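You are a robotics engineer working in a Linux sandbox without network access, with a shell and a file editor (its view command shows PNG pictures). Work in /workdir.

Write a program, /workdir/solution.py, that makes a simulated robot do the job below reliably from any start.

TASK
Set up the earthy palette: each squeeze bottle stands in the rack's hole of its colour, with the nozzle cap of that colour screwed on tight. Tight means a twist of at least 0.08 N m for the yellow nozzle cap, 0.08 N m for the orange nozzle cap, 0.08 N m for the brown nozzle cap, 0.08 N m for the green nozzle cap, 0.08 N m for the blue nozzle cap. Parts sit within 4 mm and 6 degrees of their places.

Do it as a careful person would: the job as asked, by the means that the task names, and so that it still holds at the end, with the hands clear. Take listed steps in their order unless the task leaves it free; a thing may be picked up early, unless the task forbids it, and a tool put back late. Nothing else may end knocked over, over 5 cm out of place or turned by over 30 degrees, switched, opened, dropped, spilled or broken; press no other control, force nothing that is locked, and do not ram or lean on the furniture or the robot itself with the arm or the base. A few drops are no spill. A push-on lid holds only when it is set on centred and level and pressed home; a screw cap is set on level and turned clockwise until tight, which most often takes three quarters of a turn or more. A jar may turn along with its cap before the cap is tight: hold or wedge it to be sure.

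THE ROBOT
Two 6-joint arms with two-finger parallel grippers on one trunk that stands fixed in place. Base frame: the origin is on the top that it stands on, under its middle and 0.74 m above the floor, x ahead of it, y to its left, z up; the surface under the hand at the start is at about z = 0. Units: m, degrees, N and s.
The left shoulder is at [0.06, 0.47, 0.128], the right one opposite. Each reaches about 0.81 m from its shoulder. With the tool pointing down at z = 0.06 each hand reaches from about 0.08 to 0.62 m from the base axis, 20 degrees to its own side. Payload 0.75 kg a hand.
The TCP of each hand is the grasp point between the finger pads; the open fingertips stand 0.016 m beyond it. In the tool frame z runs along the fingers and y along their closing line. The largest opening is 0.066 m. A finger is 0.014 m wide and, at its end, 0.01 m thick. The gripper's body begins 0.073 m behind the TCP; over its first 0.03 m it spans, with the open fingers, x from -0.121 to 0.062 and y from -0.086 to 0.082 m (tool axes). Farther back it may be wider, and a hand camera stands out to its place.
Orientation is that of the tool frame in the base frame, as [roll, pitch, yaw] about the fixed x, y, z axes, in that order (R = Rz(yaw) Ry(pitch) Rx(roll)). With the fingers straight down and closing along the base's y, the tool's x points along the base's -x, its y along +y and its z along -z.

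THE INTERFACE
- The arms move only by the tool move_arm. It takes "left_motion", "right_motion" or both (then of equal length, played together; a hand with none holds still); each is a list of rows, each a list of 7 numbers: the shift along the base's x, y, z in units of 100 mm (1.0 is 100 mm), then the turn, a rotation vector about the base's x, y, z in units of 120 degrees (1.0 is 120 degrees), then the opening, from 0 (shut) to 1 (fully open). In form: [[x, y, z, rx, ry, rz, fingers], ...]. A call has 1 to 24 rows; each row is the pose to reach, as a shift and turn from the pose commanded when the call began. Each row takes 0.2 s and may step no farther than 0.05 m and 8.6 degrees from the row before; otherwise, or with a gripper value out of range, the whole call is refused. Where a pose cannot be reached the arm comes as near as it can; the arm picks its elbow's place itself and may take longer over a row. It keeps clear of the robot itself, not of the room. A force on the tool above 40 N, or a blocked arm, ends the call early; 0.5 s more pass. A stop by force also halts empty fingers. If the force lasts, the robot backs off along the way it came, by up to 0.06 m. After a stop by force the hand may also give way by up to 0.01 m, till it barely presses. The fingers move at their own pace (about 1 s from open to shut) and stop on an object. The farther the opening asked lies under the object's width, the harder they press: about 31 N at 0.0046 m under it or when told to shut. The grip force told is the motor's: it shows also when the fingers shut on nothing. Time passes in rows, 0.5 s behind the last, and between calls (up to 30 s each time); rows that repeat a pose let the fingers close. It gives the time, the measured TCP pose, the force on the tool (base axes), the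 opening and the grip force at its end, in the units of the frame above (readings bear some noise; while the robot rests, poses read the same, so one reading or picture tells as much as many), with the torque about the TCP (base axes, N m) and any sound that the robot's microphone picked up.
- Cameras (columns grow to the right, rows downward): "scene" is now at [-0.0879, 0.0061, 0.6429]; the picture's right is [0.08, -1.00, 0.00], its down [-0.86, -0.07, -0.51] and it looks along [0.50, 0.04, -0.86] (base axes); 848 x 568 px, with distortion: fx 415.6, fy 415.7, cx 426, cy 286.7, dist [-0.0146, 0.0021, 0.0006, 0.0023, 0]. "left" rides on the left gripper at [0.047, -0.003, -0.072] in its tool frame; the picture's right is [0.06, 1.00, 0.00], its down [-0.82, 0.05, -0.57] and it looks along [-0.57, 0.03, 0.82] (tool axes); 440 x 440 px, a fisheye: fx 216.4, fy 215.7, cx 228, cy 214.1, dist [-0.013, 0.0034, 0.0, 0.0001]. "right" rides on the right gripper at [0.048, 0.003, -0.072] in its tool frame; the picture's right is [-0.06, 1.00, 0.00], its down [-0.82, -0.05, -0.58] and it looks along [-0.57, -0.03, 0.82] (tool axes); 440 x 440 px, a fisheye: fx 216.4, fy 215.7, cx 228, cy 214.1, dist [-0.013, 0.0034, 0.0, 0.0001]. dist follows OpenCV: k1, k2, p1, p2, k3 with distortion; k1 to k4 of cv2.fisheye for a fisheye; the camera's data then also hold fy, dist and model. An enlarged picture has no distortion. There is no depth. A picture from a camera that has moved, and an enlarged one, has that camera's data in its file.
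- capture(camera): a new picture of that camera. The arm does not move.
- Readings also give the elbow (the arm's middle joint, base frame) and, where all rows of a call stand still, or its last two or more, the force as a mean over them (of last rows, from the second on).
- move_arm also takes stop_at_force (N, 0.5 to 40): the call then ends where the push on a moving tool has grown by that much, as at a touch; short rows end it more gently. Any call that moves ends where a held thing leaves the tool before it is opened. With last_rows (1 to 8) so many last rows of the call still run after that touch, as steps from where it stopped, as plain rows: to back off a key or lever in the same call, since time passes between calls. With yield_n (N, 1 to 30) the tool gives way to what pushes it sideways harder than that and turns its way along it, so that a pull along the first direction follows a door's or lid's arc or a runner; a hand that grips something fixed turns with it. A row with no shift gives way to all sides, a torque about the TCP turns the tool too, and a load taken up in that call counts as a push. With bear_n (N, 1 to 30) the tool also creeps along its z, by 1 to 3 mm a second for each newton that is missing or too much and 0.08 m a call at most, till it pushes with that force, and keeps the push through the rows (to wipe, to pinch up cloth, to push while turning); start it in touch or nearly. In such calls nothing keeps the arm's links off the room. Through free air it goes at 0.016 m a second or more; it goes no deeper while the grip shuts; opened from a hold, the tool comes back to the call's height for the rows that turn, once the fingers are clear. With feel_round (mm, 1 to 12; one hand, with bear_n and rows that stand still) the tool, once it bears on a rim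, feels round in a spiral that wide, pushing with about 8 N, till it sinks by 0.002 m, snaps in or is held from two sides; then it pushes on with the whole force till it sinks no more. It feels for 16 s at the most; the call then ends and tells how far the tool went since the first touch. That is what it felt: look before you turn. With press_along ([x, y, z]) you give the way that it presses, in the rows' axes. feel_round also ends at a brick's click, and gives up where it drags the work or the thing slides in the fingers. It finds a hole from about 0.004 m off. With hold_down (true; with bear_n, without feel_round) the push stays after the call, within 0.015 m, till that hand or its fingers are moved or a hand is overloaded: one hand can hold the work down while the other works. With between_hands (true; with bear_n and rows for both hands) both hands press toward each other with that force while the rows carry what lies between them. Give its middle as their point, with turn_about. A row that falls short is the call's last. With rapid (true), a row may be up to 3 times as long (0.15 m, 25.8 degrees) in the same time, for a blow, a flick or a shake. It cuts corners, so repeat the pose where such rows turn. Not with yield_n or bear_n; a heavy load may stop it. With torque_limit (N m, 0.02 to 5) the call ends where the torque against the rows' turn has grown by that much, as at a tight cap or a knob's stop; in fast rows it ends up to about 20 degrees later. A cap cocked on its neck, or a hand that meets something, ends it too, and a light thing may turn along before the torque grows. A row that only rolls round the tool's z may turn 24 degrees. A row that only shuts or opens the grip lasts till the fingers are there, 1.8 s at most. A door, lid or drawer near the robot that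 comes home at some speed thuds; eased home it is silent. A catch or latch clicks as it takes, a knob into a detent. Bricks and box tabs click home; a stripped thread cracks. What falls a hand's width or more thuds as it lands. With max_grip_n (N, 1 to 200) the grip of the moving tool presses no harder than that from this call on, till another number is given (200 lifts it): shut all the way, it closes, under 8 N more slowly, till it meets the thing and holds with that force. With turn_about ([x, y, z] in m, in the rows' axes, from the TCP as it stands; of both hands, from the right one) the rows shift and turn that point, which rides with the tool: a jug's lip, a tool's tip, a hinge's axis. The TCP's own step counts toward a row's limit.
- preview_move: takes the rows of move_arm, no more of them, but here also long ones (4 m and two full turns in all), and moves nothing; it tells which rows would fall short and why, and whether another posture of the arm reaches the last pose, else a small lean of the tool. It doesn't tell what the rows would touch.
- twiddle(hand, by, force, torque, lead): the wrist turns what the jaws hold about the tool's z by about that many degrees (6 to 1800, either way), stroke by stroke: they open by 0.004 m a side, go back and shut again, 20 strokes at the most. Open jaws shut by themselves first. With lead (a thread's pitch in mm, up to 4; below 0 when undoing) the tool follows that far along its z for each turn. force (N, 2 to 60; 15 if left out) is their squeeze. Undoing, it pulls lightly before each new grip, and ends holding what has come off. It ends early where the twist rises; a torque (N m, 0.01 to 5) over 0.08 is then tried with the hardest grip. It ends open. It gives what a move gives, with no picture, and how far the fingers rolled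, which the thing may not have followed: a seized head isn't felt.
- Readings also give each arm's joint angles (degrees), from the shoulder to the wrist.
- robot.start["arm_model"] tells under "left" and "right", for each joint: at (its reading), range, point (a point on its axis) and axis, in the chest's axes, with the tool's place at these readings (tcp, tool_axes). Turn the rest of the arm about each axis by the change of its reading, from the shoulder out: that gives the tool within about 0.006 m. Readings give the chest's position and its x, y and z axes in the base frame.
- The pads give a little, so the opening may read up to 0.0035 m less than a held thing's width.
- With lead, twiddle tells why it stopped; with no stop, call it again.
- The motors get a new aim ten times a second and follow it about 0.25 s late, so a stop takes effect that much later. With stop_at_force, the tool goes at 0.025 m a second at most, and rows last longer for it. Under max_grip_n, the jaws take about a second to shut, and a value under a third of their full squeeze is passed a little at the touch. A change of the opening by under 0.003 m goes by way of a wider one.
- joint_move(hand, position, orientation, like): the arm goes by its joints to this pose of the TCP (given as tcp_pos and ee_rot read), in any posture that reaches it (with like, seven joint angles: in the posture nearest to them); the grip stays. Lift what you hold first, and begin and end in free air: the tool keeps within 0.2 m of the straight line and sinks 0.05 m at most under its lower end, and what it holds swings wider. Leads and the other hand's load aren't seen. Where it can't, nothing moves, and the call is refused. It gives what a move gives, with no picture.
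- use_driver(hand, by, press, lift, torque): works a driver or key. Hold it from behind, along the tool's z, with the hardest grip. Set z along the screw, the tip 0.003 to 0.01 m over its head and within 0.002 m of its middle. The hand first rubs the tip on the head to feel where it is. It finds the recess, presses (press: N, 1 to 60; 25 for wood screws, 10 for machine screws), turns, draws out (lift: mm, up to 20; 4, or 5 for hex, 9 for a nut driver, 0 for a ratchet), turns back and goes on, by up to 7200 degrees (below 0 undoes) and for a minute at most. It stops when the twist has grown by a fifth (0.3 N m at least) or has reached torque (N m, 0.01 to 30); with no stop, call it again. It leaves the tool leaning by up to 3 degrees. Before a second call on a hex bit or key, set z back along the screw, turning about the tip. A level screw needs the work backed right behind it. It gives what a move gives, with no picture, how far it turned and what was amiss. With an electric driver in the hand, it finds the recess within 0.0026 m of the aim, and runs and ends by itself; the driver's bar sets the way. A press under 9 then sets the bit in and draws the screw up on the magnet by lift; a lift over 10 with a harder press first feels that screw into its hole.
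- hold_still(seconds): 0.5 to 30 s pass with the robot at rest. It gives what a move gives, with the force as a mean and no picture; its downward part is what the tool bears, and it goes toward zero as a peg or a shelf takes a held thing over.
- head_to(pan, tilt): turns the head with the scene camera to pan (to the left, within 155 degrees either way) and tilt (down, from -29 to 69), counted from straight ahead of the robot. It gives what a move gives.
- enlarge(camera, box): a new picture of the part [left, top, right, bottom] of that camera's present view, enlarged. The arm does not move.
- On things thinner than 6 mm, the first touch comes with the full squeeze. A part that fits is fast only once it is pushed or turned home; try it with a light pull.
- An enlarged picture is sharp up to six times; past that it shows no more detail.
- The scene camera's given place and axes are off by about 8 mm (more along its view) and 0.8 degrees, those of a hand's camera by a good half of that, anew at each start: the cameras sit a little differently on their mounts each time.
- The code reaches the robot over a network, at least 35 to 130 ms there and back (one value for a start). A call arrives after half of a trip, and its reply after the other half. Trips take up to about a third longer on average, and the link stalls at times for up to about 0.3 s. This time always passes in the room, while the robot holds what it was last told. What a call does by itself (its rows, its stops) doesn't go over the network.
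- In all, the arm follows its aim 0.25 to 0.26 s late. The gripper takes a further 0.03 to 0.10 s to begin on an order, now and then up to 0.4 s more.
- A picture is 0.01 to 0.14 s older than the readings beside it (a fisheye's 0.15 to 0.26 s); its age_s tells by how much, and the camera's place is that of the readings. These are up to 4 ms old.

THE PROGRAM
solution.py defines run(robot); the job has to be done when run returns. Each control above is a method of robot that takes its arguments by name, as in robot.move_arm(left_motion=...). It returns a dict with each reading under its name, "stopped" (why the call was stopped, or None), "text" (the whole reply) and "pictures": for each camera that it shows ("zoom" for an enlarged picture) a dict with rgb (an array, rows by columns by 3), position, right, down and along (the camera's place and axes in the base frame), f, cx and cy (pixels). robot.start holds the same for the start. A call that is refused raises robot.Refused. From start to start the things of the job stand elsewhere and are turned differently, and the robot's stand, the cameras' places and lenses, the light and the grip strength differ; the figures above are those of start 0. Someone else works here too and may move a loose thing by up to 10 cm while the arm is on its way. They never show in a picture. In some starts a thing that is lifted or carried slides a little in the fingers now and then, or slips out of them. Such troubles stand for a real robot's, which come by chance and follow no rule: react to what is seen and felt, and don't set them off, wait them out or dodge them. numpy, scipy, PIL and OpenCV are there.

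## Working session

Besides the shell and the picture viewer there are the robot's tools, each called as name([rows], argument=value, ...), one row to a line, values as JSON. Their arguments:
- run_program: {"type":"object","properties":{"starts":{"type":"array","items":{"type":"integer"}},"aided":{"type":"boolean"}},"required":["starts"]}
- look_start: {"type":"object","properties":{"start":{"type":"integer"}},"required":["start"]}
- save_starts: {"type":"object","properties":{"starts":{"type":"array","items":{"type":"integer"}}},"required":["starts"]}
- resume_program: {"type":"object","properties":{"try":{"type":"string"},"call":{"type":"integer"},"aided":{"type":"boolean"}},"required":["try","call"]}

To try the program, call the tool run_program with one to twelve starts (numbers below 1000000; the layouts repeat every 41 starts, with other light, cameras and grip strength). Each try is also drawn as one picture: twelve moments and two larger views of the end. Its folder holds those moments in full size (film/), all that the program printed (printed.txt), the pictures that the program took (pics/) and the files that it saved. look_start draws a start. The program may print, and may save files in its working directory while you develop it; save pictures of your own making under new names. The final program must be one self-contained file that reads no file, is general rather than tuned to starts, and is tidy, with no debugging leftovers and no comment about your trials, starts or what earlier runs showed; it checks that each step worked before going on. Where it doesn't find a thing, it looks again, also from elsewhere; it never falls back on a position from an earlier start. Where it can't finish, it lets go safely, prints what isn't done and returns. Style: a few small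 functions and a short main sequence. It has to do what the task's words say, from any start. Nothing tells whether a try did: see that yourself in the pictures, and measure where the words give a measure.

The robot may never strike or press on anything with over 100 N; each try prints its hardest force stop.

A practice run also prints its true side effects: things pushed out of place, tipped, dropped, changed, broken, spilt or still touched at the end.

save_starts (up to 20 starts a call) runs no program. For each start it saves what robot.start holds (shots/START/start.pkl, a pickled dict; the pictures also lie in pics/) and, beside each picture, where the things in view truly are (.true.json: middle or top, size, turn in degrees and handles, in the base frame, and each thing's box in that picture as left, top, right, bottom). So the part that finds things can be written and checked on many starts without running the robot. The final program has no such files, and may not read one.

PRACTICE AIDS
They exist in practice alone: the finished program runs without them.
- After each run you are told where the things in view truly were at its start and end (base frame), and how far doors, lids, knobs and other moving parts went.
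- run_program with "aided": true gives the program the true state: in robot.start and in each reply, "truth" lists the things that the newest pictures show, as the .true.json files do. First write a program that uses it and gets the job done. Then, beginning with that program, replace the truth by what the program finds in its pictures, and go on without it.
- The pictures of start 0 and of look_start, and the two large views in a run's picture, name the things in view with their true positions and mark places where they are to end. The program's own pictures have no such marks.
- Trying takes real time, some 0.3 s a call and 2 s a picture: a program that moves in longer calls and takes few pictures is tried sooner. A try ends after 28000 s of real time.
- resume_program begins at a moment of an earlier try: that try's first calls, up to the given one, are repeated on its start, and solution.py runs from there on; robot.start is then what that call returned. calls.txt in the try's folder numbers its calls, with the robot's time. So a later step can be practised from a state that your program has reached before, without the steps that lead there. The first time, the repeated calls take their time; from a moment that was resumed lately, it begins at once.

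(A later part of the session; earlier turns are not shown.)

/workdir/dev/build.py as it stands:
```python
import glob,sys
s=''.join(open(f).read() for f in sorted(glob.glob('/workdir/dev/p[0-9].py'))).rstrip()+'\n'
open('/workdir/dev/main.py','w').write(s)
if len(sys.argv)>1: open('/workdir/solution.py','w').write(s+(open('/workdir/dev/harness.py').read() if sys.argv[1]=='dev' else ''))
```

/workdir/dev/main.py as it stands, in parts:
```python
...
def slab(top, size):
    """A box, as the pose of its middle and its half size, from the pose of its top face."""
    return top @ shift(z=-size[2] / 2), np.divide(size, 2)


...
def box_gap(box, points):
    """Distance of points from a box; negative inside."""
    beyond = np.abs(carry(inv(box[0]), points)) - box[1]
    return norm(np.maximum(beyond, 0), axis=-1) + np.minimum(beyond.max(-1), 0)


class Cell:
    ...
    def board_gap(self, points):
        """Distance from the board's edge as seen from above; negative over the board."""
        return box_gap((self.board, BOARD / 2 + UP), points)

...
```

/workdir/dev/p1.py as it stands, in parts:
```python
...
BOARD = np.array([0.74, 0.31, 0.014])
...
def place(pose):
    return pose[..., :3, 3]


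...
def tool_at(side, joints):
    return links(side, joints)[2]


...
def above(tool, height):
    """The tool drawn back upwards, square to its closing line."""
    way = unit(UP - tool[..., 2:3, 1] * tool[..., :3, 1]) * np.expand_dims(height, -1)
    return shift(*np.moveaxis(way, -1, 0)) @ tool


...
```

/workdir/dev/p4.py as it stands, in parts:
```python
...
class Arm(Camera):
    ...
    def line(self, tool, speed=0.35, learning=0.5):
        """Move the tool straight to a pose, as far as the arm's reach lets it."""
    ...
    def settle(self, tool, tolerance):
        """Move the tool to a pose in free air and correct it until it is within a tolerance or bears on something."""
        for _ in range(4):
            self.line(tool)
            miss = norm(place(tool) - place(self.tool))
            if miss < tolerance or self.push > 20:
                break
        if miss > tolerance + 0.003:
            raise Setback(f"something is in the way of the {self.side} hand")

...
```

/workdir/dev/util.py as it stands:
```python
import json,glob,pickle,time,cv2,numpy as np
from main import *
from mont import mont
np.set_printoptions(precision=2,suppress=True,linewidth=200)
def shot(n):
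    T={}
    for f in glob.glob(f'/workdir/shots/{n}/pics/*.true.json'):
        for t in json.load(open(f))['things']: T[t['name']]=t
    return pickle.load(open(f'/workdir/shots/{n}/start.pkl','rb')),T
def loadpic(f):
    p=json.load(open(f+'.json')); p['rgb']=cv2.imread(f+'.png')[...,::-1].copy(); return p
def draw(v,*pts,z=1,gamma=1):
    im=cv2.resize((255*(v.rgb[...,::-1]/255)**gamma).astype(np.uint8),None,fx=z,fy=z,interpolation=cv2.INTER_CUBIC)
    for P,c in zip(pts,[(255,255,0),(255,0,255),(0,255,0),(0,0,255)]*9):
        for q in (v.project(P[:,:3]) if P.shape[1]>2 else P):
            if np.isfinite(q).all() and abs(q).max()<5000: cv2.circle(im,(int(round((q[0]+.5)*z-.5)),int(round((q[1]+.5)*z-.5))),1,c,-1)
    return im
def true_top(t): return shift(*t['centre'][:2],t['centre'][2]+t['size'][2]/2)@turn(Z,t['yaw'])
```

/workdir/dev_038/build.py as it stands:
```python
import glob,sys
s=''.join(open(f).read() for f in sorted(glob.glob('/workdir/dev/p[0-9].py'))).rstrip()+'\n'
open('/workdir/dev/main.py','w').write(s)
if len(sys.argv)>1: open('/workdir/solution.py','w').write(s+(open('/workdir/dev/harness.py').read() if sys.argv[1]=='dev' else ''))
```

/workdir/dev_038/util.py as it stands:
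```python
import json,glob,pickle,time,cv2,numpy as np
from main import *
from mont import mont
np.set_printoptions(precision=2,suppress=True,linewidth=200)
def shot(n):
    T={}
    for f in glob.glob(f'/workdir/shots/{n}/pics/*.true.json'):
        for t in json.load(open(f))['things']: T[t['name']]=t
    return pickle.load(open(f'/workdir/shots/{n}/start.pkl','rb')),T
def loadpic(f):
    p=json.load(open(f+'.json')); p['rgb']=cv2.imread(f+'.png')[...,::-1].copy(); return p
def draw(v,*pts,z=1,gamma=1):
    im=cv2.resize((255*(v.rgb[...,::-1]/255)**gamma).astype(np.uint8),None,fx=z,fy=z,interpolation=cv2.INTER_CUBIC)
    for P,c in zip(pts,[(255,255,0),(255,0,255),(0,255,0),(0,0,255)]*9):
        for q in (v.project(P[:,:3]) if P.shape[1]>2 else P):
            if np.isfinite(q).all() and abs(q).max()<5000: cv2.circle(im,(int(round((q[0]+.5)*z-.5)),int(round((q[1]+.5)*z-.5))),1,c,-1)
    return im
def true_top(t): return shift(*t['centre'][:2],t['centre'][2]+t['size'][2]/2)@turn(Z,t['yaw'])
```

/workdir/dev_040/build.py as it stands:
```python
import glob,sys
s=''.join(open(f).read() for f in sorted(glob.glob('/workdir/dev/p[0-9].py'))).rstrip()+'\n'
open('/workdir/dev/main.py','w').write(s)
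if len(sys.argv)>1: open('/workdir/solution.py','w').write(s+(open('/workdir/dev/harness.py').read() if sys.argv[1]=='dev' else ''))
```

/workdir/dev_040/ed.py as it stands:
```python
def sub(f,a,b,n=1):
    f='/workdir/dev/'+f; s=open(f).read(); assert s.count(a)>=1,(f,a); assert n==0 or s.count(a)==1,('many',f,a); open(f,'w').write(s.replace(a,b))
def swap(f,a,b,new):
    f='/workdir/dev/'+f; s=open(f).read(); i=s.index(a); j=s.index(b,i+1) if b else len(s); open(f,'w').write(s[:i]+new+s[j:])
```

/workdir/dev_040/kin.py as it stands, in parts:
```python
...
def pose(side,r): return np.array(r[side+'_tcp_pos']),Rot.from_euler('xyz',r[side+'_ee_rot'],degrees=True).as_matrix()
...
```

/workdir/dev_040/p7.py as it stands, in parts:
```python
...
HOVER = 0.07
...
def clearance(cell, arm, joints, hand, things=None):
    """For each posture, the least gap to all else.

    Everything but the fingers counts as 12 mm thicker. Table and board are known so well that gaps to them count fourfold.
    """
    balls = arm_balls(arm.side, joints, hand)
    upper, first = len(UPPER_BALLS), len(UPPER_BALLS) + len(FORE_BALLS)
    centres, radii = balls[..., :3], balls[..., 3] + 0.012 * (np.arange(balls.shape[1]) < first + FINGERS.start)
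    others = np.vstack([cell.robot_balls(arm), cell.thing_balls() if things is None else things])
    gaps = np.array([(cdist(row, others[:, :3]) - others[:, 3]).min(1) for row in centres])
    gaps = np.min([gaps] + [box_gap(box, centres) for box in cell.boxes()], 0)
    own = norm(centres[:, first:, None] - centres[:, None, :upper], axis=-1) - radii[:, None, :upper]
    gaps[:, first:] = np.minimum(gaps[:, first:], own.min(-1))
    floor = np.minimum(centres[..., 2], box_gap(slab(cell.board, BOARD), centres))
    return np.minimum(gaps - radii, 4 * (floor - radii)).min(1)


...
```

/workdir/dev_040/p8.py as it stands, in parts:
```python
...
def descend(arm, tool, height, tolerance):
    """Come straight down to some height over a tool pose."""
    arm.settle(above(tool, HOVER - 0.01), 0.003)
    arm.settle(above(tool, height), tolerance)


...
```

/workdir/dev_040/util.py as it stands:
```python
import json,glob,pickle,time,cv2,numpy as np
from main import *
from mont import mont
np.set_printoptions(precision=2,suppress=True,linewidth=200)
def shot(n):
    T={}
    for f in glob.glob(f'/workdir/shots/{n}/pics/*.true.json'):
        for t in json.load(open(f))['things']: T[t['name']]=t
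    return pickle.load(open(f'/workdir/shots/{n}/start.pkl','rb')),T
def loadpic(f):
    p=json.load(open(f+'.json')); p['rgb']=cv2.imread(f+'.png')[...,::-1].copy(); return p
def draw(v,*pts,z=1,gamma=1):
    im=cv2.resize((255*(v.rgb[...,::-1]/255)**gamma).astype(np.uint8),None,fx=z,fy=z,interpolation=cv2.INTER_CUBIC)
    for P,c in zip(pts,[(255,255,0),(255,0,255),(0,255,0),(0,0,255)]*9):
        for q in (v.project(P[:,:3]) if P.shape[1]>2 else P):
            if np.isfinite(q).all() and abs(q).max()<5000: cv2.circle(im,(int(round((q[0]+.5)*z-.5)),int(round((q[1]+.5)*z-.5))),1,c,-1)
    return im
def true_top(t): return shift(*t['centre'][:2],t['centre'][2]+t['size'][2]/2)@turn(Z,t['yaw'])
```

View /workdir/pics/a.png

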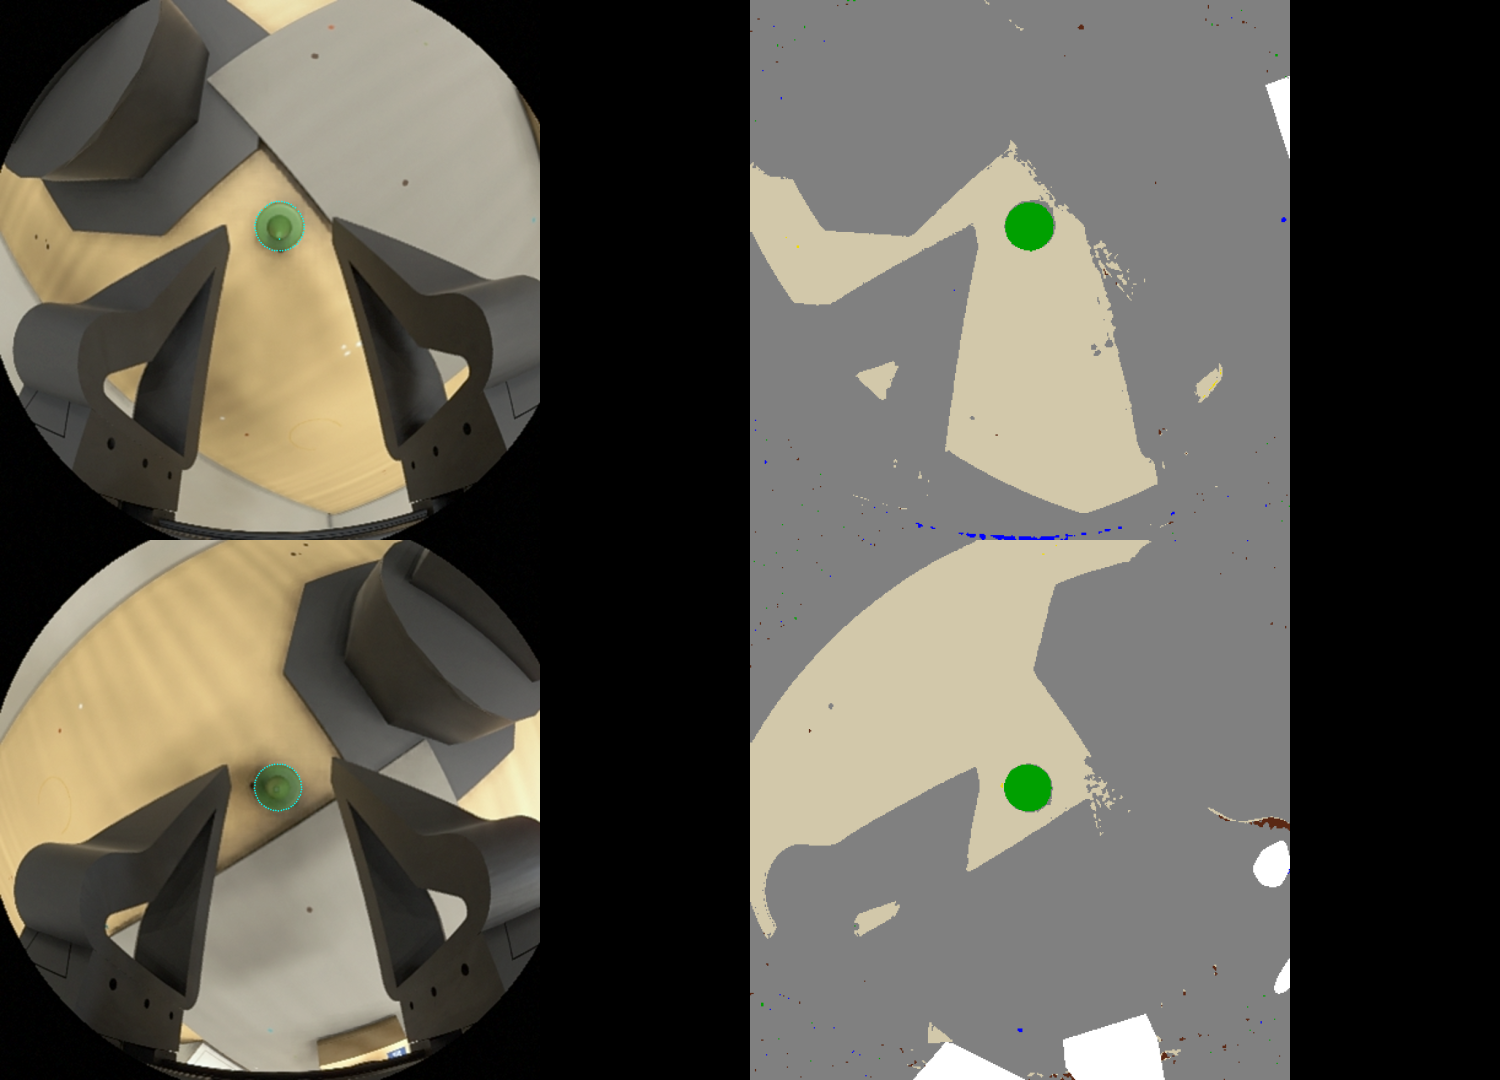

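```bash
cd /workdir/runs; awk '$2>233 && $2<245' 041_start62/trace.txt | cut -c1-170; echo; awk '$2>231 && $2<243' 041_start69/trace.txt | cut -c1-170; cat ../dev/t6.py
```

```text
104 233.8 l 21 [ 353.5 -120.8  148.8] q [63.6 39.1 54.5 -0.1 47.7 -0.6] F [-10.4, 22.2, -3.7] T [0.41, 0.13, 0.03] w 38.9 
106 237.1 l 3 [ 348.4 -114.8  146.5] q [63.7 35.8 61.8  0.1 41.5 -1.2] F [12.1, -25.9, 1.0] T [0.43, 0.2, 0.01] w 38.9 
107 238.7 l 5 [ 349.7 -115.5  116.5] q [63.7 37.2 65.2  0.  36.5 -0.8] F [0.9, -3.4, 5.5] T [0.49, 0.16, 0.04] w 38.9 
108 239.9 l 3 [ 350.9 -113.5  120.1] q [63.6 36.6 65.7 -0.6 36.3 -0.5] F [11.9, -24.1, -1.2] T [0.21, 0.2, 0.05] w 38.9 
109 240.9 l 2 [ 349.8 -114.4  120.3] q [63.6 36.5 65.8  0.1 36.1 -0.8] F [-0.3, -0.2, 0.4] T [0.29, 0.15, 0.06] w 38.9 
110 241.9 l 2 [ 351.2 -113.5  110.4] q [63.5 37.4 65.8 -0.1 36.2 -1. ] F [-7.5, 12.9, -0.8] T [-0.3, -0.04, 0.03] w 38.9 
111 243.9 l 7 [ 351.3 -111.5  181.4] q [63.4 34.8 56.6  0.2 47.8 -1.3] F [0.9, -0.2, -10.0] T [-0.4, -0.15, -0.05] w 38.9 

101 231.7 r 12 [115.4 197.1 121.8] q [ 83.   42.3  54.4  10.8  44.7 -13.7] F [1.5, 6.4, 7.5] T [-0.36, -0.07, 0.1] w 66.2 
104 234.6 r 3 [112.1 196.4 125.2] q [ 83.   41.1  56.4  12.4  42.7 -15.1] F [3.8, 32.1, 1.6] T [-0.39, -0.03, 0.09] w 66.2 
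105 236.6 r 7 [115.8 196.4  62.5] q [ 82.7  44.5  62.5  15.7  33.4 -19. ] F [0.6, 7.0, 5.4] T [-0.36, -0.03, 0.1] w 66.2 
106 237.6 r 2 [115.6 195.5  59.7] q [ 82.8  44.7  62.5  14.7  33.6 -18.4] F [-2.9, -26.0, 0.3] T [0.12, 0.05, -0.03] w 66.2 
107 238.7 r 2 [114.2 195.8  60.1] q [ 83.   44.7  62.3  14.1  33.8 -17.8] F [1.9, 9.5, -4.7] T [-0.15, 0.08, 0.05] w 66.2 
108 239.7 r 2 [113.6 196.7  67.9] q [ 83.   44.   62.3  14.5  33.7 -17.9] F [2.1, 10.8, -4.8] T [-0.38, 0.16, 0.07] w 66.2 
109 241.6 r 5 [113.4 196.8 137.6] q [ 83.1  40.6  55.   11.5  44.1 -14.1] F [0.1, 1.8, -7.8] T [0.04, -0.01, 0.0] w 66.2 
from fake import *
import sys
YAWS=pickle.load(open('/workdir/dev/yaws.pkl','rb'))
for n in map(int,sys.argv[1:]):
    c,T,st=fake_cell(n); t0=time.time()
    for k,t in T.items():
        if 'squeeze' in k or 'nozzle' in k:
            th=thing_of(k); yaw=0
            if t['tilt']: yaw=YAWS[n,k]
            c.loose[th]=shift(*t['centre'])@turn(Z,yaw)@turn(Y,t['tilt'])@shift(z=-th.shape.length/2)
    out=[]; far=max(min(norm((place(c.goal(t))-shoulder_of(s))[:2]) for s in SIDES) for t in THINGS)
    for it in range(30):
        m=choose_move(c)
        if not m: break
        a=m.arm; hv=lambda t: joints_for(a.side,within_reach(a.side,above(t,HOVER))); flag=''
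        if find_route(c,a,a.joints,hv(m.grasp.tool),hand_balls(m.grasp.opening)) is None: flag+='!1'
        a.held=m.thing; a.hold=inv(m.grasp.tool)@c.loose[m.thing]; a.width=a.opening=2*m.thing.shape.radius; l0=tilt_of(c.loose[m.thing]); c.forget(m.thing)
        if find_route(c,a,hv(m.grasp.tool),hv(m.release.tool),hand_and_load(a)) is None: flag+='!2'
        a.held=None; home=m.final
        if home: c.placed.add(m.thing)
        else: c.loose[m.thing]=m.target
        if find_route(c,a,hv(m.release.tool),a.joints,hand_balls(m.release.opening)) is None: flag+='!3'
        if home and m.thing.shape is CAP:
            try: flag+='s%d'%plan_strokes(c,m.thing)[2] if plan_strokes(c,m.thing)[2]<320 else ''
            except Setback: flag+='!4'
            c.tight.add(m.thing)
        flag+='r'*int(abs(m.grasp.tool[2,1])/.2+.1)+'R'*int(abs(m.release.tool[2,1])/.2+.1)
        if not home or m.cost>8 or flag: out.append('%s%s%s%s:%.0f%s'%(m.thing.colour[:2],m.thing.shape.name[0].upper(),'_' if l0>5 else '','' if home else '>L' if tilt_of(m.target)>5 else '>',m.cost,flag))
    print(n,'%.0fs far %.3f'%(time.time()-t0,far),it,' '.join(out),'LEFT' if c.loose else '',[(t.colour,t.shape.name,place(p)[:2],heading(p[:3,2]).round()) for t,p in c.loose.items()] or '',flush=True)
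```

```bash
cd /workdir/dev; cat > t40.py <<'EOF'
from util import *
import sys
def load(f):
    out=[]; h=open(f,'rb')
    while True:
        try: out.append(pickle.load(h))
        except EOFError: return out
np.set_printoptions(precision=2,suppress=True,linewidth=200)
d,a,b=sys.argv[1],float(sys.argv[2]),float(sys.argv[3])
for m in load('/workdir/runs/%s/moves.bin'%d):
    if a<m['t']<b:
        s=slice(1,3)
        print('%.0f'%m['t'],'from',m['route'][0][s],'goal',m['route'][-1][s],'got',m['reading'][s],'cmd',m['command'][s],'cmd-got',(m['command']-m['reading'])[s],'sag',m['sag'][s],'lag',m['lag'][s],'miss',(place(tool_at(m['side'],m['reading']))-place(tool_at(m['side'],m['route'][-1])))*1000)
EOF
OMP_NUM_THREADS=1 python t40.py 041_start62 225 245; echo;  OMP_NUM_THREADS=1 python t40.py 041_start69 228 243
```

```text
226 from [  2.39 114.65] goal [  8.77 119.38] got [  8.73 119.68] cmd [  8.84 119.68] cmd-got [0.11 0.  ] sag [-0.88 -0.13] lag [0.95 0.43] miss [-0.62  0.68 -0.61]
229 from [  8.91 119.8 ] goal [  1.64 113.77] got [  1.88 113.93] cmd [ -0.16 113.06] cmd-got [-2.04 -0.87] sag [-0.86 -0.28] lag [-0.94 -0.43] miss [-0.75 -0.27 -2.02]
234 from [  1.88 113.93] goal [38.43 53.31] got [38.92 54.76] cmd [38.94 52.6 ] cmd-got [ 0.02 -2.16] sag [-0.86 -0.28] lag [ 1.38 -0.43] miss [ -0.96   1.75 -14.87]
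237 from [38.92 54.76] goal [35.37 62.8 ] got [35.66 61.92] cmd [32.65 61.5 ] cmd-got [-3.   -0.42] sag [-1.36 -1.73] lag [-1.35  0.43] miss [-1.25 -1.69  1.42]
239 from [35.66 61.92] goal [36.62 66.21] got [37.07 65.34] cmd [36.47 65.35] cmd-got [-0.6   0.01] sag [-1.5  -1.29] lag [1.35 0.43] miss [-0.21 -2.41  0.42]
240 from [37.07 65.34] goal [36.62 66.21] got [36.46 65.85] cmd [33.54 65.79] cmd-got [-2.92 -0.07] sag [-1.73 -0.86] lag [-1.35  0.43] miss [ 0.99 -0.41  4.02]
241 from [36.46 65.85] goal [36.62 66.21] got [36.43 65.95] cmd [35.18 65.96] cmd-got [-1.25  0.01] sag [-1.64 -0.68] lag [0.2  0.43] miss [-0.11 -1.31  4.22]
242 from [36.43 65.95] goal [36.62 66.21] got [37.36 65.79] cmd [36.43 66.09] cmd-got [-0.93  0.31] sag [-1.55 -0.55] lag [1.35 0.43] miss [ 1.29 -0.41 -5.68]
244 from [37.36 65.79] goal [35.14 56.2 ] got [34.66 56.88] cmd [31.86 55.44] cmd-got [-2.8  -1.44] sag [-1.92 -0.33] lag [-1.36 -0.43] miss [0.96 2.17 1.  ]

232 from [-7.43 90.42] goal [40.88 55.13] got [42.16 54.5 ] cmd [41.54 55.18] cmd-got [-0.62  0.68] sag [-0.73 -0.37] lag [1.39 0.43] miss [  1.97   0.39 -11.8 ]
235 from [42.16 54.5 ] goal [41.27 56.45] got [40.99 56.6 ] cmd [37.87 57.13] cmd-got [-3.12  0.53] sag [-2.01  0.25] lag [-1.39  0.43] miss [-1.99 -0.42  2.14]
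237 from [40.99 56.6 ] goal [44.4  62.38] got [44.36 62.76] cmd [43.92 62.99] cmd-got [-0.44  0.23] sag [-1.87  0.18] lag [1.39 0.43] miss [ 1.64 -0.08 -0.6 ]
238 from [44.36 62.76] goal [44.4  62.38] got [44.57 62.63] cmd [43.94 61.94] cmd-got [-0.63 -0.69] sag [-1.85 -0.01] lag [ 1.39 -0.43] miss [ 1.44 -0.98 -3.4 ]
239 from [44.57 62.63] goal [44.4  62.38] got [44.59 62.46] cmd [42.23 61.81] cmd-got [-2.36 -0.64] sag [-1.93 -0.14] lag [-0.24 -0.43] miss [ 0.04 -0.68 -3.  ]
240 from [44.59 62.46] goal [44.4  62.38] got [43.9  62.58] cmd [40.99 61.78] cmd-got [-2.91 -0.8 ] sag [-2.03 -0.18] lag [-1.39 -0.43] miss [-0.56  0.22  4.8 ]
242 from [43.9  62.58] goal [40.57 55.07] got [40.52 55.19] cmd [37.41 54.36] cmd-got [-3.11 -0.83] sag [-1.78 -0.27] lag [-1.39 -0.43] miss [-0.05 -0.3  -0.27]
```

```bash
cd /workdir/dev; export OMP_NUM_THREADS=1; python build.py; (timeout 280 python t6.py $(seq 0 14) > t6_old_a.out 2>&1 &  timeout 280 python t6.py $(seq 15 29) > t6_old_b.out 2>&1; wait); cat t6_old_a.out t6_old_b.out | cut -c1-200
cat > e7.py <<'EOF'
from ed import *
sub('p7.py','''    Everything but the fingers counts as 12 mm thicker. Table and board are known so well that gaps to them count fourfold.
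''','''    Everything but the fingers counts as 12 mm thicker. Heights over table and board are known so well that they count fourfold.
''')
sub('p7.py','''    floor = np.minimum(centres[..., 2], box_gap(slab(cell.board, BOARD), centres))
    return np.minimum(gaps - radii, 4 * (floor - radii)).min(1)
''','''    height = 4 * (centres[..., 2] - radii)
    return np.min([gaps - radii, height, np.maximum(height - 4 * BOARD[2], cell.board_gap(centres) - radii)], 0).min(1)
''')
sub('p4.py','''        """Move the tool to a pose in free air and correct it until it is within a tolerance or bears on something."""
        for _ in range(4):
            self.line(tool)
            miss = norm(place(tool) - place(self.tool))
            if miss < tolerance or self.push > 20:
''','''        """Move the tool to a pose in free air and correct it until it is near enough or bears on something."""
        for slack in (0, 0, 0.0004, 0.0008, 0.0015, 0.003):
            self.line(tool)
            miss = norm(place(tool) - place(self.tool))
            if miss < tolerance + slack or self.push > 20:
''')
sub('p8.py','''    """Come straight down to some height over a tool pose."""
    arm.settle(above(tool, HOVER - 0.01), 0.003)
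''','''    """Come straight down to some height over a tool pose, correcting on the way."""
    arm.settle(above(tool, HOVER - 0.01), 0.003)
    arm.settle(above(tool, height + 0.018), 0.003)
''')
EOF
python e7.py; python build.py
```

```text
0 58s far 0.512 13 brB_>L:9 yeC>:5 orC>:5  
1 54s far 0.530 12 yeC>:5 orC>:5 brC:15  
2 76s far 0.459 14 blB_>L:10 brC>:5 grC>:5 blC>:5  
3 86s far 0.537 14 yeB_>L:7 yeC:14 orC:14 brC_>:22r grC>:5 blC>:5  
15 47s far 0.509 12 grB:9 yeC>:5 orC>:5  
16 69s far 0.466 14 orB_>L:9 brC>:5 grC>:5 blC>:5  
17 126s far 0.530 17 grB_>:13r yeC>:5 orC>:7 brC_>L:23 brC_>:20 brC:14 grC_>L:10 grC_>:8  
```

```bash
cd /workdir/dev; export OMP_NUM_THREADS=1; (timeout 500 python t6.py $(seq 0 14) > t6_new_a.out 2>&1 &  timeout 500 python t6.py $(seq 15 29) > t6_new_b.out 2>&1; wait); cat t6_new_a.out t6_new_b.out | cut -c1-200
```

```text
0 71s far 0.512 13 brB_>L:9 yeC>:5 orC>:5  
1 62s far 0.530 12 yeC>:5 orC>:5 brC:15  
2 88s far 0.459 14 blB_>L:10 brC>:5 grC>:5 blC>:5  
3 91s far 0.537 14 yeB_>L:7 yeC:14 orC:14 brC_>:22r grC>:5 blC>:5  
4 75s far 0.490 15 brB_>L:9 grC>:5 blC>:5 yeC_>L:10 yeC_>:7  
5 44s far 0.502 15 blB>:5 yeC>:5 orC>:5 brC>:6 grC>:4  
6 62s far 0.548 14 grC>:5 grB_>L:11r orC:14 yeC_>L:13 yeC_>:10  
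15 52s far 0.509 12 grB:9 yeC>:5 orC>:5  
16 79s far 0.466 14 orB_>L:9 brC>:5 grC>:5 blC>:7  
17 165s far 0.530 17 grB_>:13r yeC>:5 orC>:7 brC_>L:23 brC_>:20 brC:14 grC_>L:10 grC_>:8  
18 61s far 0.514 13 blB>:5 orB_>L:10 yeC>:6  
19 60s far 0.416 16 blB_>L:12rr grC:8 yeC>:5 orC>:4 brC>:4 blC_>L:12 blC_>:8  
20 58s far 0.534 15 blB>:4 yeC>:5 grC>:9 orC_>L:22 orC_>:19 orC:14  
```

```bash
cd /workdir/dev; export OMP_NUM_THREADS=1; (timeout 570 python t6.py $(seq 7 14) > t6_new_a.out 2>&1 &  timeout 570 python t6.py $(seq 21 29) > t6_new_b.out 2>&1; wait); cat t6_new_a.out t6_new_b.out | cut -c1-200; python build.py dev
```

```text
7 41s far 0.526 12 yeC>:5 orC>:16 orC:13  
8 93s far 0.504 16 grC>:5 blC>:5 yeC_>L:10 yeC_>:7 brC_>L:15r brC_>:9  
9 37s far 0.520 13 grB_:8 brC:8 yeC>:5 orC>:5 grC>:5  
10 34s far 0.524 12 blB_:14rr orC>:9 brC:11 grC>:5  
11 70s far 0.547 13 orC>:17 orC:15 yeC_>L:11 yeC_>:8  
12 48s far 0.538 13 yeC>:5 orC>:5 brC:14 grC>:5  
13 44s far 0.530 14 brB_:7r orB_:9r blB>:4 yeC_>:16r orC>:5 brC:14 grC>:5  
14 108s far 0.552 16 yeC>:5 brC_>L:14r blC_>:20 brC_>:7 blC:15 grC_>L:10 grC_>:7  
21 53s far 0.546 14 blB_:6r orB:8 yeC>:5 brC>:17 grC>:5 blC>:5 brC:15  
22 73s far 0.547 16 grC>:7 grB:8 blB_>L:7 yeC>:5 orC>:17 orC:15 brC_>L:17 brC_>:11  
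23 45s far 0.511 15 yeB_>:9r orB>:5 orC>:5 grC>:5 blC>:5  
24 76s far 0.546 17 brB_>:11r blB>:4 yeC>:5 orC>:5 grC>:5 brC_>L:23 brC_>:19 brC:14  
25 59s far 0.547 15 yeB>:5 yeC>:6 orC:14 brC>:5 grC>:5 blC>:5  
26 53s far 0.534 14 yeC:12 orC>:18 brC>:5 grC>:7 blC>:4 orC:15  
27 24s far 0.511 11 yeC>:5  
28 44s far 0.491 14 yeB>:4 brC>:5 grC>:5 blC>:6  
29 55s far 0.532 13 grB_>L:9 brC:14 grC>:5 blC>:5  
```

run_program(starts=[102,181,126,88,96,104,106,93,90,95], aided=true)

```text
start 102: the program ran to its end; ended at 1037 s after 568 calls; force stops 0; side effects: none; picture: runs/042_start102/film.png
truly, at the start (base frame, m): paint bottle rack middle [0.306, -0.054, 0.031], turned -102.0 degrees; yellow squeeze bottle middle [0.396, 0.285, 0.065], turned 61.0 degrees; orange squeeze bottle middle [0.105, 0.052, 0.065], turned 63.0 degrees; brown squeeze bottle middle [0.162, -0.063, 0.065], turned 32.0 degrees; green squeeze bottle middle [0.139, 0.252, 0.065], turned -24.0 degrees; blue squeeze bottle middle [0.392, 0.354, 0.051], turned -147.0 degrees; yellow nozzle cap middle [0.373, -0.297, 0.037], turned -174.0 degrees; orange nozzle cap middle [0.046, -0.27, 0.011], turned -93.0 degrees; brown nozzle cap middle [0.179, -0.364, 0.037], turned -30.0 degrees; green nozzle cap middle [0.208, -0.448, 0.023], turned 155.0 degrees; blue nozzle cap middle [0.12, -0.175, 0.037], turned -11.0 degrees; bottle work board middle [0.259, -0.052, 0.007], turned -90.0 degrees; palette leaflet middle [0.527, -0.052, 0.133], turned -90.0 degrees; orange tray middle [0.354, 0.797, 0.015], turned -90.0 degrees
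truly, at the end (base frame, m): paint bottle rack middle [0.306, -0.053, 0.031], turned -102.0 degrees; yellow squeeze bottle middle [0.339, 0.071, 0.073], turned 37.0 degrees; orange squeeze bottle middle [0.326, 0.009, 0.073], turned 106.0 degrees; brown squeeze bottle middle [0.314, -0.054, 0.073], turned -36.0 degrees; green squeeze bottle middle [0.3, -0.118, 0.073], turned -33.0 degrees; blue squeeze bottle middle [0.287, -0.181, 0.073], turned 148.0 degrees; yellow nozzle cap middle [0.339, 0.071, 0.133], turned -120.0 degrees; orange nozzle cap middle [0.326, 0.009, 0.133], turned -77.0 degrees; brown nozzle cap middle [0.314, -0.054, 0.133], turned -26.0 degrees; green nozzle cap middle [0.3, -0.118, 0.133], turned 81.0 degrees; blue nozzle cap middle [0.287, -0.181, 0.133], turned -75.0 degrees; palette leaflet middle [0.527, -0.052, 0.133], turned -90.0 degrees
Setback: the orange bottle is no longer there
Done.

start 181: the program ran to its end; ended at 1198 s after 615 calls; force stops 0; side effects: none; picture: runs/042_start181/film.png
truly, at the start (base frame, m): paint bottle rack middle [0.302, -0.002, 0.031], turned -90.0 degrees; yellow squeeze bottle middle [0.178, 0.297, 0.065], turned 43.0 degrees; orange squeeze bottle middle [0.114, 0.16, 0.051], turned 42.0 degrees; brown squeeze bottle middle [0.434, 0.392, 0.051], turned 166.0 degrees; green squeeze bottle middle [0.198, 0.443, 0.02], turned -22.0 degrees; blue squeeze bottle middle [0.414, -0.019, 0.065], turned -99.0 degrees; yellow nozzle cap middle [0.188, -0.185, 0.037], turned 74.0 degrees; orange nozzle cap middle [0.375, -0.091, 0.037], turned 114.0 degrees; brown nozzle cap middle [0.105, -0.063, 0.011], turned 102.0 degrees; green nozzle cap middle [0.515, -0.353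, 0.011], turned -69.0 degrees; blue nozzle cap middle [0.414, -0.336, 0.037], turned 102.0 degrees; bottle work board middle [0.309, -0.002, 0.007], turned -90.0 degrees; palette leaflet middle [0.582, 0.006, 0.133], turned -90.0 degrees
truly, at the end (base frame, m): paint bottle rack middle [0.301, -0.003, 0.031], turned -90.0 degrees; yellow squeeze bottle middle [0.309, 0.124, 0.073], turned -21.0 degrees; orange squeeze bottle middle [0.309, 0.061, 0.073], turned 25.0 degrees; brown squeeze bottle middle [0.309, -0.004, 0.073], turned 139.0 degrees; green squeeze bottle middle [0.309, -0.068, 0.073], turned 150.0 degrees; blue squeeze bottle middle [0.308, -0.132, 0.073], turned -111.0 degrees; yellow nozzle cap middle [0.309, 0.124, 0.133], turned 81.0 degrees; orange nozzle cap middle [0.309, 0.061, 0.133], turned -41.0 degrees; brown nozzle cap middle [0.309, -0.004, 0.133], turned -23.0 degrees; green nozzle cap middle [0.309, -0.068, 0.133], turned -7.0 degrees; blue nozzle cap middle [0.308, -0.132, 0.133], turned 85.0 degrees
Done.

start 126: the program ran to its end; ended at 1088 s after 565 calls; force stops 0; side effects: none; picture: runs/042_start126/film.png
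truly, at the start (base frame, m): paint bottle rack middle [0.318, 0.028, 0.031], turned 134.0 degrees; yellow squeeze bottle middle [0.59, 0.295, 0.02], turned -90.0 degrees; orange squeeze bottle middle [0.291, 0.443, 0.02], turned -3.0 degrees; brown squeeze bottle middle [0.349, 0.297, 0.065], turned -41.0 degrees; green squeeze bottle middle [0.485, 0.446, 0.02], turned -18.0 degrees; blue squeeze bottle middle [0.416, 0.241, 0.065], turned 61.0 degrees; yellow nozzle cap middle [0.322, -0.289, 0.037], turned -104.0 degrees; orange nozzle cap middle [0.305, -0.354, 0.037], turned -36.0 degrees; brown nozzle cap middle [0.552, -0.355, 0.014], turned 88.0 degrees; green nozzle cap middle [0.377, -0.211, 0.037], turned -153.0 degrees; blue nozzle cap middle [0.21, -0.242, 0.037], turned 136.0 degrees; bottle work board middle [0.352, -0.014, 0.007], turned -91.0 degrees; palette leaflet middle [0.627, -0.052, 0.133], turned -90.0 degrees
truly, at the end (base frame, m): paint bottle rack middle [0.317, 0.026, 0.031], turned 134.0 degrees; yellow squeeze bottle middle [0.401, -0.072, 0.073], turned 0.0 degrees; orange squeeze bottle middle [0.357, -0.025, 0.073], turned 175.0 degrees; brown squeeze bottle middle [0.313, 0.022, 0.073], turned -116.0 degrees; green squeeze bottle middle [0.269, 0.068, 0.073], turned 85.0 degrees; blue squeeze bottle middle [0.224, 0.115, 0.073], turned 18.0 degrees; yellow nozzle cap middle [0.401, -0.072, 0.133], turned -166.0 degrees; orange nozzle cap middle [0.357, -0.025, 0.133], turned -34.0 degrees; brown nozzle cap middle [0.313, 0.022, 0.133], turned 165.0 degrees; green nozzle cap middle [0.269, 0.068, 0.133], turned -81.0 degrees; blue nozzle cap middle [0.224, 0.115, 0.133], turned 70.0 degrees; folded yellow t-shirt middle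 [0.209, 0.739, 0.031], turned -89.0 degrees; folded yellow t-shirt middle [0.201, 0.742, 0.01], turned -91.0 degrees
Setback: the orange cap is no longer there
Done.

start 88: the program ran to its end; ended at 976 s after 529 calls; force stops 0; side effects: none; picture: runs/042_start88/film.png
truly, at the start (base frame, m): paint bottle rack middle [0.331, -0.067, 0.031], turned -102.0 degrees; yellow squeeze bottle middle [0.347, 0.228, 0.065], turned -19.0 degrees; orange squeeze bottle middle [0.238, 0.248, 0.065], turned 129.0 degrees; brown squeeze bottle middle [0.088, 0.264, 0.02], turned 92.0 degrees; green squeeze bottle middle [0.549, 0.303, 0.02], turned 89.0 degrees; blue squeeze bottle middle [0.171, 0.135, 0.065], turned -60.0 degrees; yellow nozzle cap middle [0.076, -0.237, 0.011], turned -152.0 degrees; orange nozzle cap middle [0.328, -0.293, 0.037], turned 152.0 degrees; brown nozzle cap middle [0.169, -0.145, 0.037], turned 75.0 degrees; green nozzle cap middle [0.444, 0.015, 0.037], turned -165.0 degrees; blue nozzle cap middle [0.224, -0.272, 0.037], turned 110.0 degrees; bottle work board middle [0.309, -0.002, 0.007], turned -90.0 degrees; palette leaflet middle [0.577, -0.002, 0.133], turned -90.0 degrees
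truly, at the end (base frame, m): paint bottle rack middle [0.33, -0.068, 0.031], turned -102.0 degrees; yellow squeeze bottle middle [0.364, 0.056, 0.073], turned -18.0 degrees; orange squeeze bottle middle [0.35, -0.008, 0.073], turned 119.0 degrees; brown squeeze bottle middle [0.338, -0.071, 0.073], turned -148.0 degrees; green squeeze bottle middle [0.325, -0.134, 0.073], turned 45.0 degrees; blue squeeze bottle middle [0.311, -0.196, 0.073], turned -69.0 degrees; yellow nozzle cap middle [0.364, 0.056, 0.133], turned 61.0 degrees; orange nozzle cap middle [0.35, -0.008, 0.133], turned -143.0 degrees; brown nozzle cap middle [0.338, -0.071, 0.133], turned 39.0 degrees; green nozzle cap middle [0.325, -0.134, 0.133], turned 98.0 degrees; blue nozzle cap middle [0.311, -0.196, 0.133], turned 64.0 degrees
Done.

start 96: the program ran to its end; ended at 1056 s after 548 calls; force stops 0; side effects: none; picture: runs/042_start96/film.png
truly, at the start (base frame, m): paint bottle rack middle [0.34, 0.142, 0.031], turned -75.0 degrees; yellow squeeze bottle middle [0.398, 0.485, 0.02], turned 179.0 degrees; orange squeeze bottle middle [0.315, 0.364, 0.065], turned -173.0 degrees; brown squeeze bottle middle [0.465, 0.192, 0.065], turned -67.0 degrees; green squeeze bottle middle [0.172, 0.196, 0.051], turned -172.0 degrees; blue squeeze bottle middle [0.27, 0.496, 0.02], turned 1.0 degrees; yellow nozzle cap middle [0.425, -0.067, 0.037], turned 92.0 degrees; orange nozzle cap middle [0.218, -0.06, 0.037], turned -68.0 degrees; brown nozzle cap middle [0.348, -0.382, 0.011], turned 74.0 degrees; green nozzle cap middle [0.412, -0.372, 0.011], turned -164.0 degrees; blue nozzle cap middle [0.311, -0.371, 0.014], turned -1.0 degrees; bottle work board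 middle [0.359, 0.048, 0.007], turned -90.0 degrees; palette leaflet middle [0.627, 0.048, 0.133], turned -90.0 degrees
truly, at the end (base frame, m): paint bottle rack middle [0.34, 0.143, 0.031], turned -75.0 degrees; yellow squeeze bottle middle [0.315, 0.269, 0.073], turned -95.0 degrees; orange squeeze bottle middle [0.331, 0.207, 0.073], turned 154.0 degrees; brown squeeze bottle middle [0.346, 0.145, 0.073], turned -101.0 degrees; green squeeze bottle middle [0.362, 0.083, 0.073], turned -170.0 degrees; blue squeeze bottle middle [0.379, 0.022, 0.073], turned -120.0 degrees; yellow nozzle cap middle [0.315, 0.269, 0.133], turned 137.0 degrees; orange nozzle cap middle [0.331, 0.207, 0.133], turned -53.0 degrees; brown nozzle cap middle [0.346, 0.145, 0.133], turned -167.0 degrees; green nozzle cap middle [0.362, 0.083, 0.133], turned -107.0 degrees; blue nozzle cap middle [0.379, 0.022, 0.133], turned 151.0 degrees
Done.

start 104: the program ran to its end; ended at 1045 s after 548 calls; force stops 0; side effects: none; picture: runs/042_start104/film.png
truly, at the start (base frame, m): paint bottle rack middle [0.352, -0.052, 0.031], turned -90.0 degrees; yellow squeeze bottle middle [0.487, 0.067, 0.065], turned -160.0 degrees; orange squeeze bottle middle [0.235, -0.031, 0.065], turned 63.0 degrees; brown squeeze bottle middle [0.274, 0.162, 0.065], turned 88.0 degrees; green squeeze bottle middle [0.218, 0.259, 0.065], turned 19.0 degrees; blue squeeze bottle middle [0.608, 0.29, 0.02], turned -95.0 degrees; yellow nozzle cap middle [0.457, -0.306, 0.037], turned 34.0 degrees; orange nozzle cap middle [0.281, -0.374, 0.037], turned 139.0 degrees; brown nozzle cap middle [0.149, -0.356, 0.011], turned 156.0 degrees; green nozzle cap middle [0.44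, 0.004, 0.037], turned -46.0 degrees; blue nozzle cap middle [0.269, -0.451, 0.023], turned 82.0 degrees; folded yellow t-shirt middle [0.209, 0.739, 0.031], turned -89.0 degrees; orange tray middle [0.454, 0.797, 0.015], turned -90.0 degrees; folded yellow t-shirt middle [0.201, 0.742, 0.01], turned -91.0 degrees
truly, at the end (base frame, m): paint bottle rack middle [0.352, -0.052, 0.031], turned -90.0 degrees; yellow squeeze bottle middle [0.358, 0.077, 0.073], turned 112.0 degrees; orange squeeze bottle middle [0.36, 0.013, 0.073], turned 76.0 degrees; brown squeeze bottle middle [0.359, -0.051, 0.073], turned 95.0 degrees; green squeeze bottle middle [0.359, -0.116, 0.073], turned 19.0 degrees; blue squeeze bottle middle [0.358, -0.179, 0.073], turned -79.0 degrees; yellow nozzle cap middle [0.358, 0.077, 0.133], turned 86.0 degrees; orange nozzle cap middle [0.36, 0.013, 0.133], turned -132.0 degrees; brown nozzle cap middle [0.359, -0.051, 0.133], turned -73.0 degrees; green nozzle cap middle [0.359, -0.116, 0.133], turned 9.0 degrees; blue nozzle cap middle [0.358, -0.179, 0.133], turned 7.0 degrees; folded yellow t-shirt middle [0.209, 0.739, 0.031], turned -89.0 degrees
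Done.

start 106: the program ran to its end; ended at 1717 s after 813 calls; force stops 0; side effects: none; picture: runs/042_start106/film.png
truly, at the start (base frame, m): paint bottle rack middle [0.339, 0.005, 0.031], turned -90.0 degrees; yellow squeeze bottle middle [0.424, 0.074, 0.065], turned -89.0 degrees; orange squeeze bottle middle [0.555, 0.298, 0.051], turned -150.0 degrees; brown squeeze bottle middle [0.397, 0.46, 0.02], turned 1.0 degrees; green squeeze bottle middle [0.238, 0.107, 0.065], turned 176.0 degrees; blue squeeze bottle middle [0.343, 0.456, 0.051], turned 121.0 degrees; yellow nozzle cap middle [0.348, -0.36, 0.037], turned -79.0 degrees; orange nozzle cap middle [0.467, -0.317, 0.037], turned 92.0 degrees; brown nozzle cap middle [0.145, -0.188, 0.011], turned -105.0 degrees; green nozzle cap middle [0.484, -0.095, 0.037], turned 49.0 degrees; blue nozzle cap middle [0.352, -0.275, 0.037], turned 94.0 degrees; bottle work board middle [0.346, 0.005, 0.007], turned -90.0 degrees; palette leaflet middle [0.634, 0.033, 0.133], turned -89.0 degrees
truly, at the end (base frame, m): paint bottle rack middle [0.339, 0.006, 0.031], turned -90.0 degrees; yellow squeeze bottle middle [0.344, 0.135, 0.073], turned -158.0 degrees; orange squeeze bottle middle [0.345, 0.071, 0.073], turned -85.0 degrees; brown squeeze bottle middle [0.345, 0.007, 0.073], turned 52.0 degrees; green squeeze bottle middle [0.345, -0.058, 0.073], turned -172.0 degrees; blue squeeze bottle middle [0.346, -0.121, 0.073], turned -32.0 degrees; yellow nozzle cap middle [0.344, 0.135, 0.133], turned 99.0 degrees; orange nozzle cap middle [0.345, 0.071, 0.133], turned 111.0 degrees; brown nozzle cap middle [0.345, 0.007, 0.133], turned -39.0 degrees; green nozzle cap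 middle [0.345, -0.058, 0.133], turned 14.0 degrees; blue nozzle cap middle [0.346, -0.121, 0.133], turned 102.0 degrees
Setback: the blue cap is no longer there
Done.

start 93: the program ran to its end; ended at 1005 s after 553 calls; force stops 0; side effects: none; picture: runs/042_start93/film.png
truly, at the start (base frame, m): paint bottle rack middle [0.352, -0.052, 0.031], turned -90.0 degrees; yellow squeeze bottle middle [0.368, 0.272, 0.065], turned 180.0 degrees; orange squeeze bottle middle [0.213, -0.133, 0.065], turned 167.0 degrees; brown squeeze bottle middle [0.445, 0.104, 0.065], turned 112.0 degrees; green squeeze bottle middle [0.319, 0.343, 0.051], turned 157.0 degrees; blue squeeze bottle middle [0.212, 0.177, 0.065], turned 167.0 degrees; yellow nozzle cap middle [0.571, -0.351, 0.011], turned 32.0 degrees; orange nozzle cap middle [0.49, -0.072, 0.037], turned 0.0 degrees; brown nozzle cap middle [0.301, -0.38, 0.037], turned 94.0 degrees; green nozzle cap middle [0.251, -0.439, 0.023], turned 54.0 degrees; blue nozzle cap middle [0.264, -0.228, 0.037], turned -91.0 degrees; orange tray middle [0.454, 0.797, 0.015], turned -90.0 degrees; folded yellow t-shirt middle [0.209, 0.739, 0.031], turned -89.0 degrees; folded yellow t-shirt middle [0.201, 0.742, 0.01], turned -91.0 degrees; bottle work board middle [0.359, -0.052, 0.007], turned -90.0 degrees
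truly, at the end (base frame, m): paint bottle rack middle [0.352, -0.051, 0.031], turned -90.0 degrees; yellow squeeze bottle middle [0.36, 0.078, 0.073], turned 152.0 degrees; orange squeeze bottle middle [0.359, 0.014, 0.073], turned 85.0 degrees; brown squeeze bottle middle [0.36, -0.051, 0.073], turned 150.0 degrees; green squeeze bottle middle [0.359, -0.114, 0.073], turned 151.0 degrees; blue squeeze bottle middle [0.36, -0.178, 0.073], turned 75.0 degrees; yellow nozzle cap middle [0.36, 0.078, 0.133], turned 136.0 degrees; orange nozzle cap middle [0.359, 0.014, 0.133], turned 67.0 degrees; brown nozzle cap middle [0.36, -0.051, 0.133], turned 87.0 degrees; green nozzle cap middle [0.359, -0.114, 0.133], turned -13.0 degrees; blue nozzle cap middle [0.36, -0.178, 0.133], turned -115.0 degrees; folded yellow t-shirt middle [0.209, 0.739, 0.031], turned -89.0 degrees; folded yellow t-shirt middle [0.201, 0.742, 0.01], turned -91.0 degrees
Setback: the left arm was stopped: stopped in row 6 (left hand): the held thing left the tool; the commanded pose is now the measured one
Done.

start 90: the program ran to its end; ended at 1247 s after 625 calls; force stops 0; side effects: none; picture: runs/042_start90/film.png
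truly, at the start (base frame, m): paint bottle rack middle [0.295, 0.017, 0.031], turned 46.0 degrees; yellow squeeze bottle middle [0.122, 0.222, 0.02], turned -88.0 degrees; orange squeeze bottle middle [0.542, 0.329, 0.051], turned 76.0 degrees; brown squeeze bottle middle [0.436, 0.207, 0.065], turned 44.0 degrees; green squeeze bottle middle [0.273, 0.211, 0.065], turned 33.0 degrees; blue squeeze bottle middle [0.227, 0.361, 0.065], turned -163.0 degrees; yellow nozzle cap middle [0.264, -0.373, 0.011], turned -6.0 degrees; orange nozzle cap middle [0.484, -0.213, 0.037], turned 11.0 degrees; brown nozzle cap middle [0.152, -0.282, 0.011], turned -148.0 degrees; green nozzle cap middle [0.537, -0.252, 0.023], turned -115.0 degrees; blue nozzle cap middle [0.429, -0.31, 0.037], turned 91.0 degrees; bottle work board middle [0.359, 0.048, 0.007], turned -90.0 degrees; palette leaflet middle [0.627, 0.048, 0.133], turned -90.0 degrees
truly, at the end (base frame, m): paint bottle rack middle [0.295, 0.017, 0.031], turned 46.0 degrees; yellow squeeze bottle middle [0.2, -0.07, 0.073], turned -137.0 degrees; orange squeeze bottle middle [0.245, -0.025, 0.073], turned 56.0 degrees; brown squeeze bottle middle [0.289, 0.022, 0.073], turned 72.0 degrees; green squeeze bottle middle [0.333, 0.069, 0.073], turned 7.0 degrees; blue squeeze bottle middle [0.378, 0.115, 0.073], turned 111.0 degrees; yellow nozzle cap middle [0.2, -0.07, 0.133], turned -135.0 degrees; orange nozzle cap middle [0.245, -0.025, 0.133], turned 15.0 degrees; brown nozzle cap middle [0.289, 0.022, 0.133], turned 166.0 degrees; green nozzle cap middle [0.333, 0.069, 0.133], turned -21.0 degrees; blue nozzle cap middle [0.378, 0.115, 0.133], turned -124.0 degrees
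Setback: there is no free way for the left arm
Setback: the blue cap is no longer there
Done.

start 95: the program ran to its end; ended at 962 s after 526 calls; force stops 0; side effects: none; picture: runs/042_start95/film.png
truly, at the start (base frame, m): paint bottle rack middle [0.302, -0.002, 0.031], turned -90.0 degrees; yellow squeeze bottle middle [0.364, 0.298, 0.065], turned 46.0 degrees; orange squeeze bottle middle [0.083, 0.275, 0.02], turned -89.0 degrees; brown squeeze bottle middle [0.072, 0.13, 0.02], turned 90.0 degrees; green squeeze bottle middle [0.248, 0.359, 0.065], turned 15.0 degrees; blue squeeze bottle middle [0.39, 0.193, 0.065], turned 136.0 degrees; yellow nozzle cap middle [0.237, -0.418, 0.014], turned -4.0 degrees; orange nozzle cap middle [0.121, -0.184, 0.023], turned 112.0 degrees; brown nozzle cap middle [0.459, -0.279, 0.037], turned 0.0 degrees; green nozzle cap middle [0.174, -0.309, 0.037], turned -133.0 degrees; blue nozzle cap middle [0.324, -0.404, 0.023], turned -145.0 degrees; bottle work board middle [0.309, -0.002, 0.007], turned -90.0 degrees; palette leaflet middle [0.577, -0.002, 0.133], turned -90.0 degrees
truly, at the end (base frame, m): paint bottle rack middle [0.301, -0.001, 0.031], turned -90.0 degrees; yellow squeeze bottle middle [0.308, 0.128, 0.073], turned -3.0 degrees; orange squeeze bottle middle [0.307, 0.064, 0.073], turned -123.0 degrees; brown squeeze bottle middle [0.307, 0.0, 0.073], turned -102.0 degrees; green squeeze bottle middle [0.309, -0.066, 0.073], turned 7.0 degrees; blue squeeze bottle middle [0.307, -0.13, 0.073], turned 56.0 degrees; yellow nozzle cap middle [0.308, 0.128, 0.133], turned 150.0 degrees; orange nozzle cap middle [0.307, 0.064, 0.133], turned -170.0 degrees;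 brown nozzle cap middle [0.307, 0.0, 0.133], turned 42.0 degrees; green nozzle cap middle [0.309, -0.066, 0.133], turned -177.0 degrees; blue nozzle cap middle [0.307, -0.13, 0.133], turned 160.0 degrees
Done.
```

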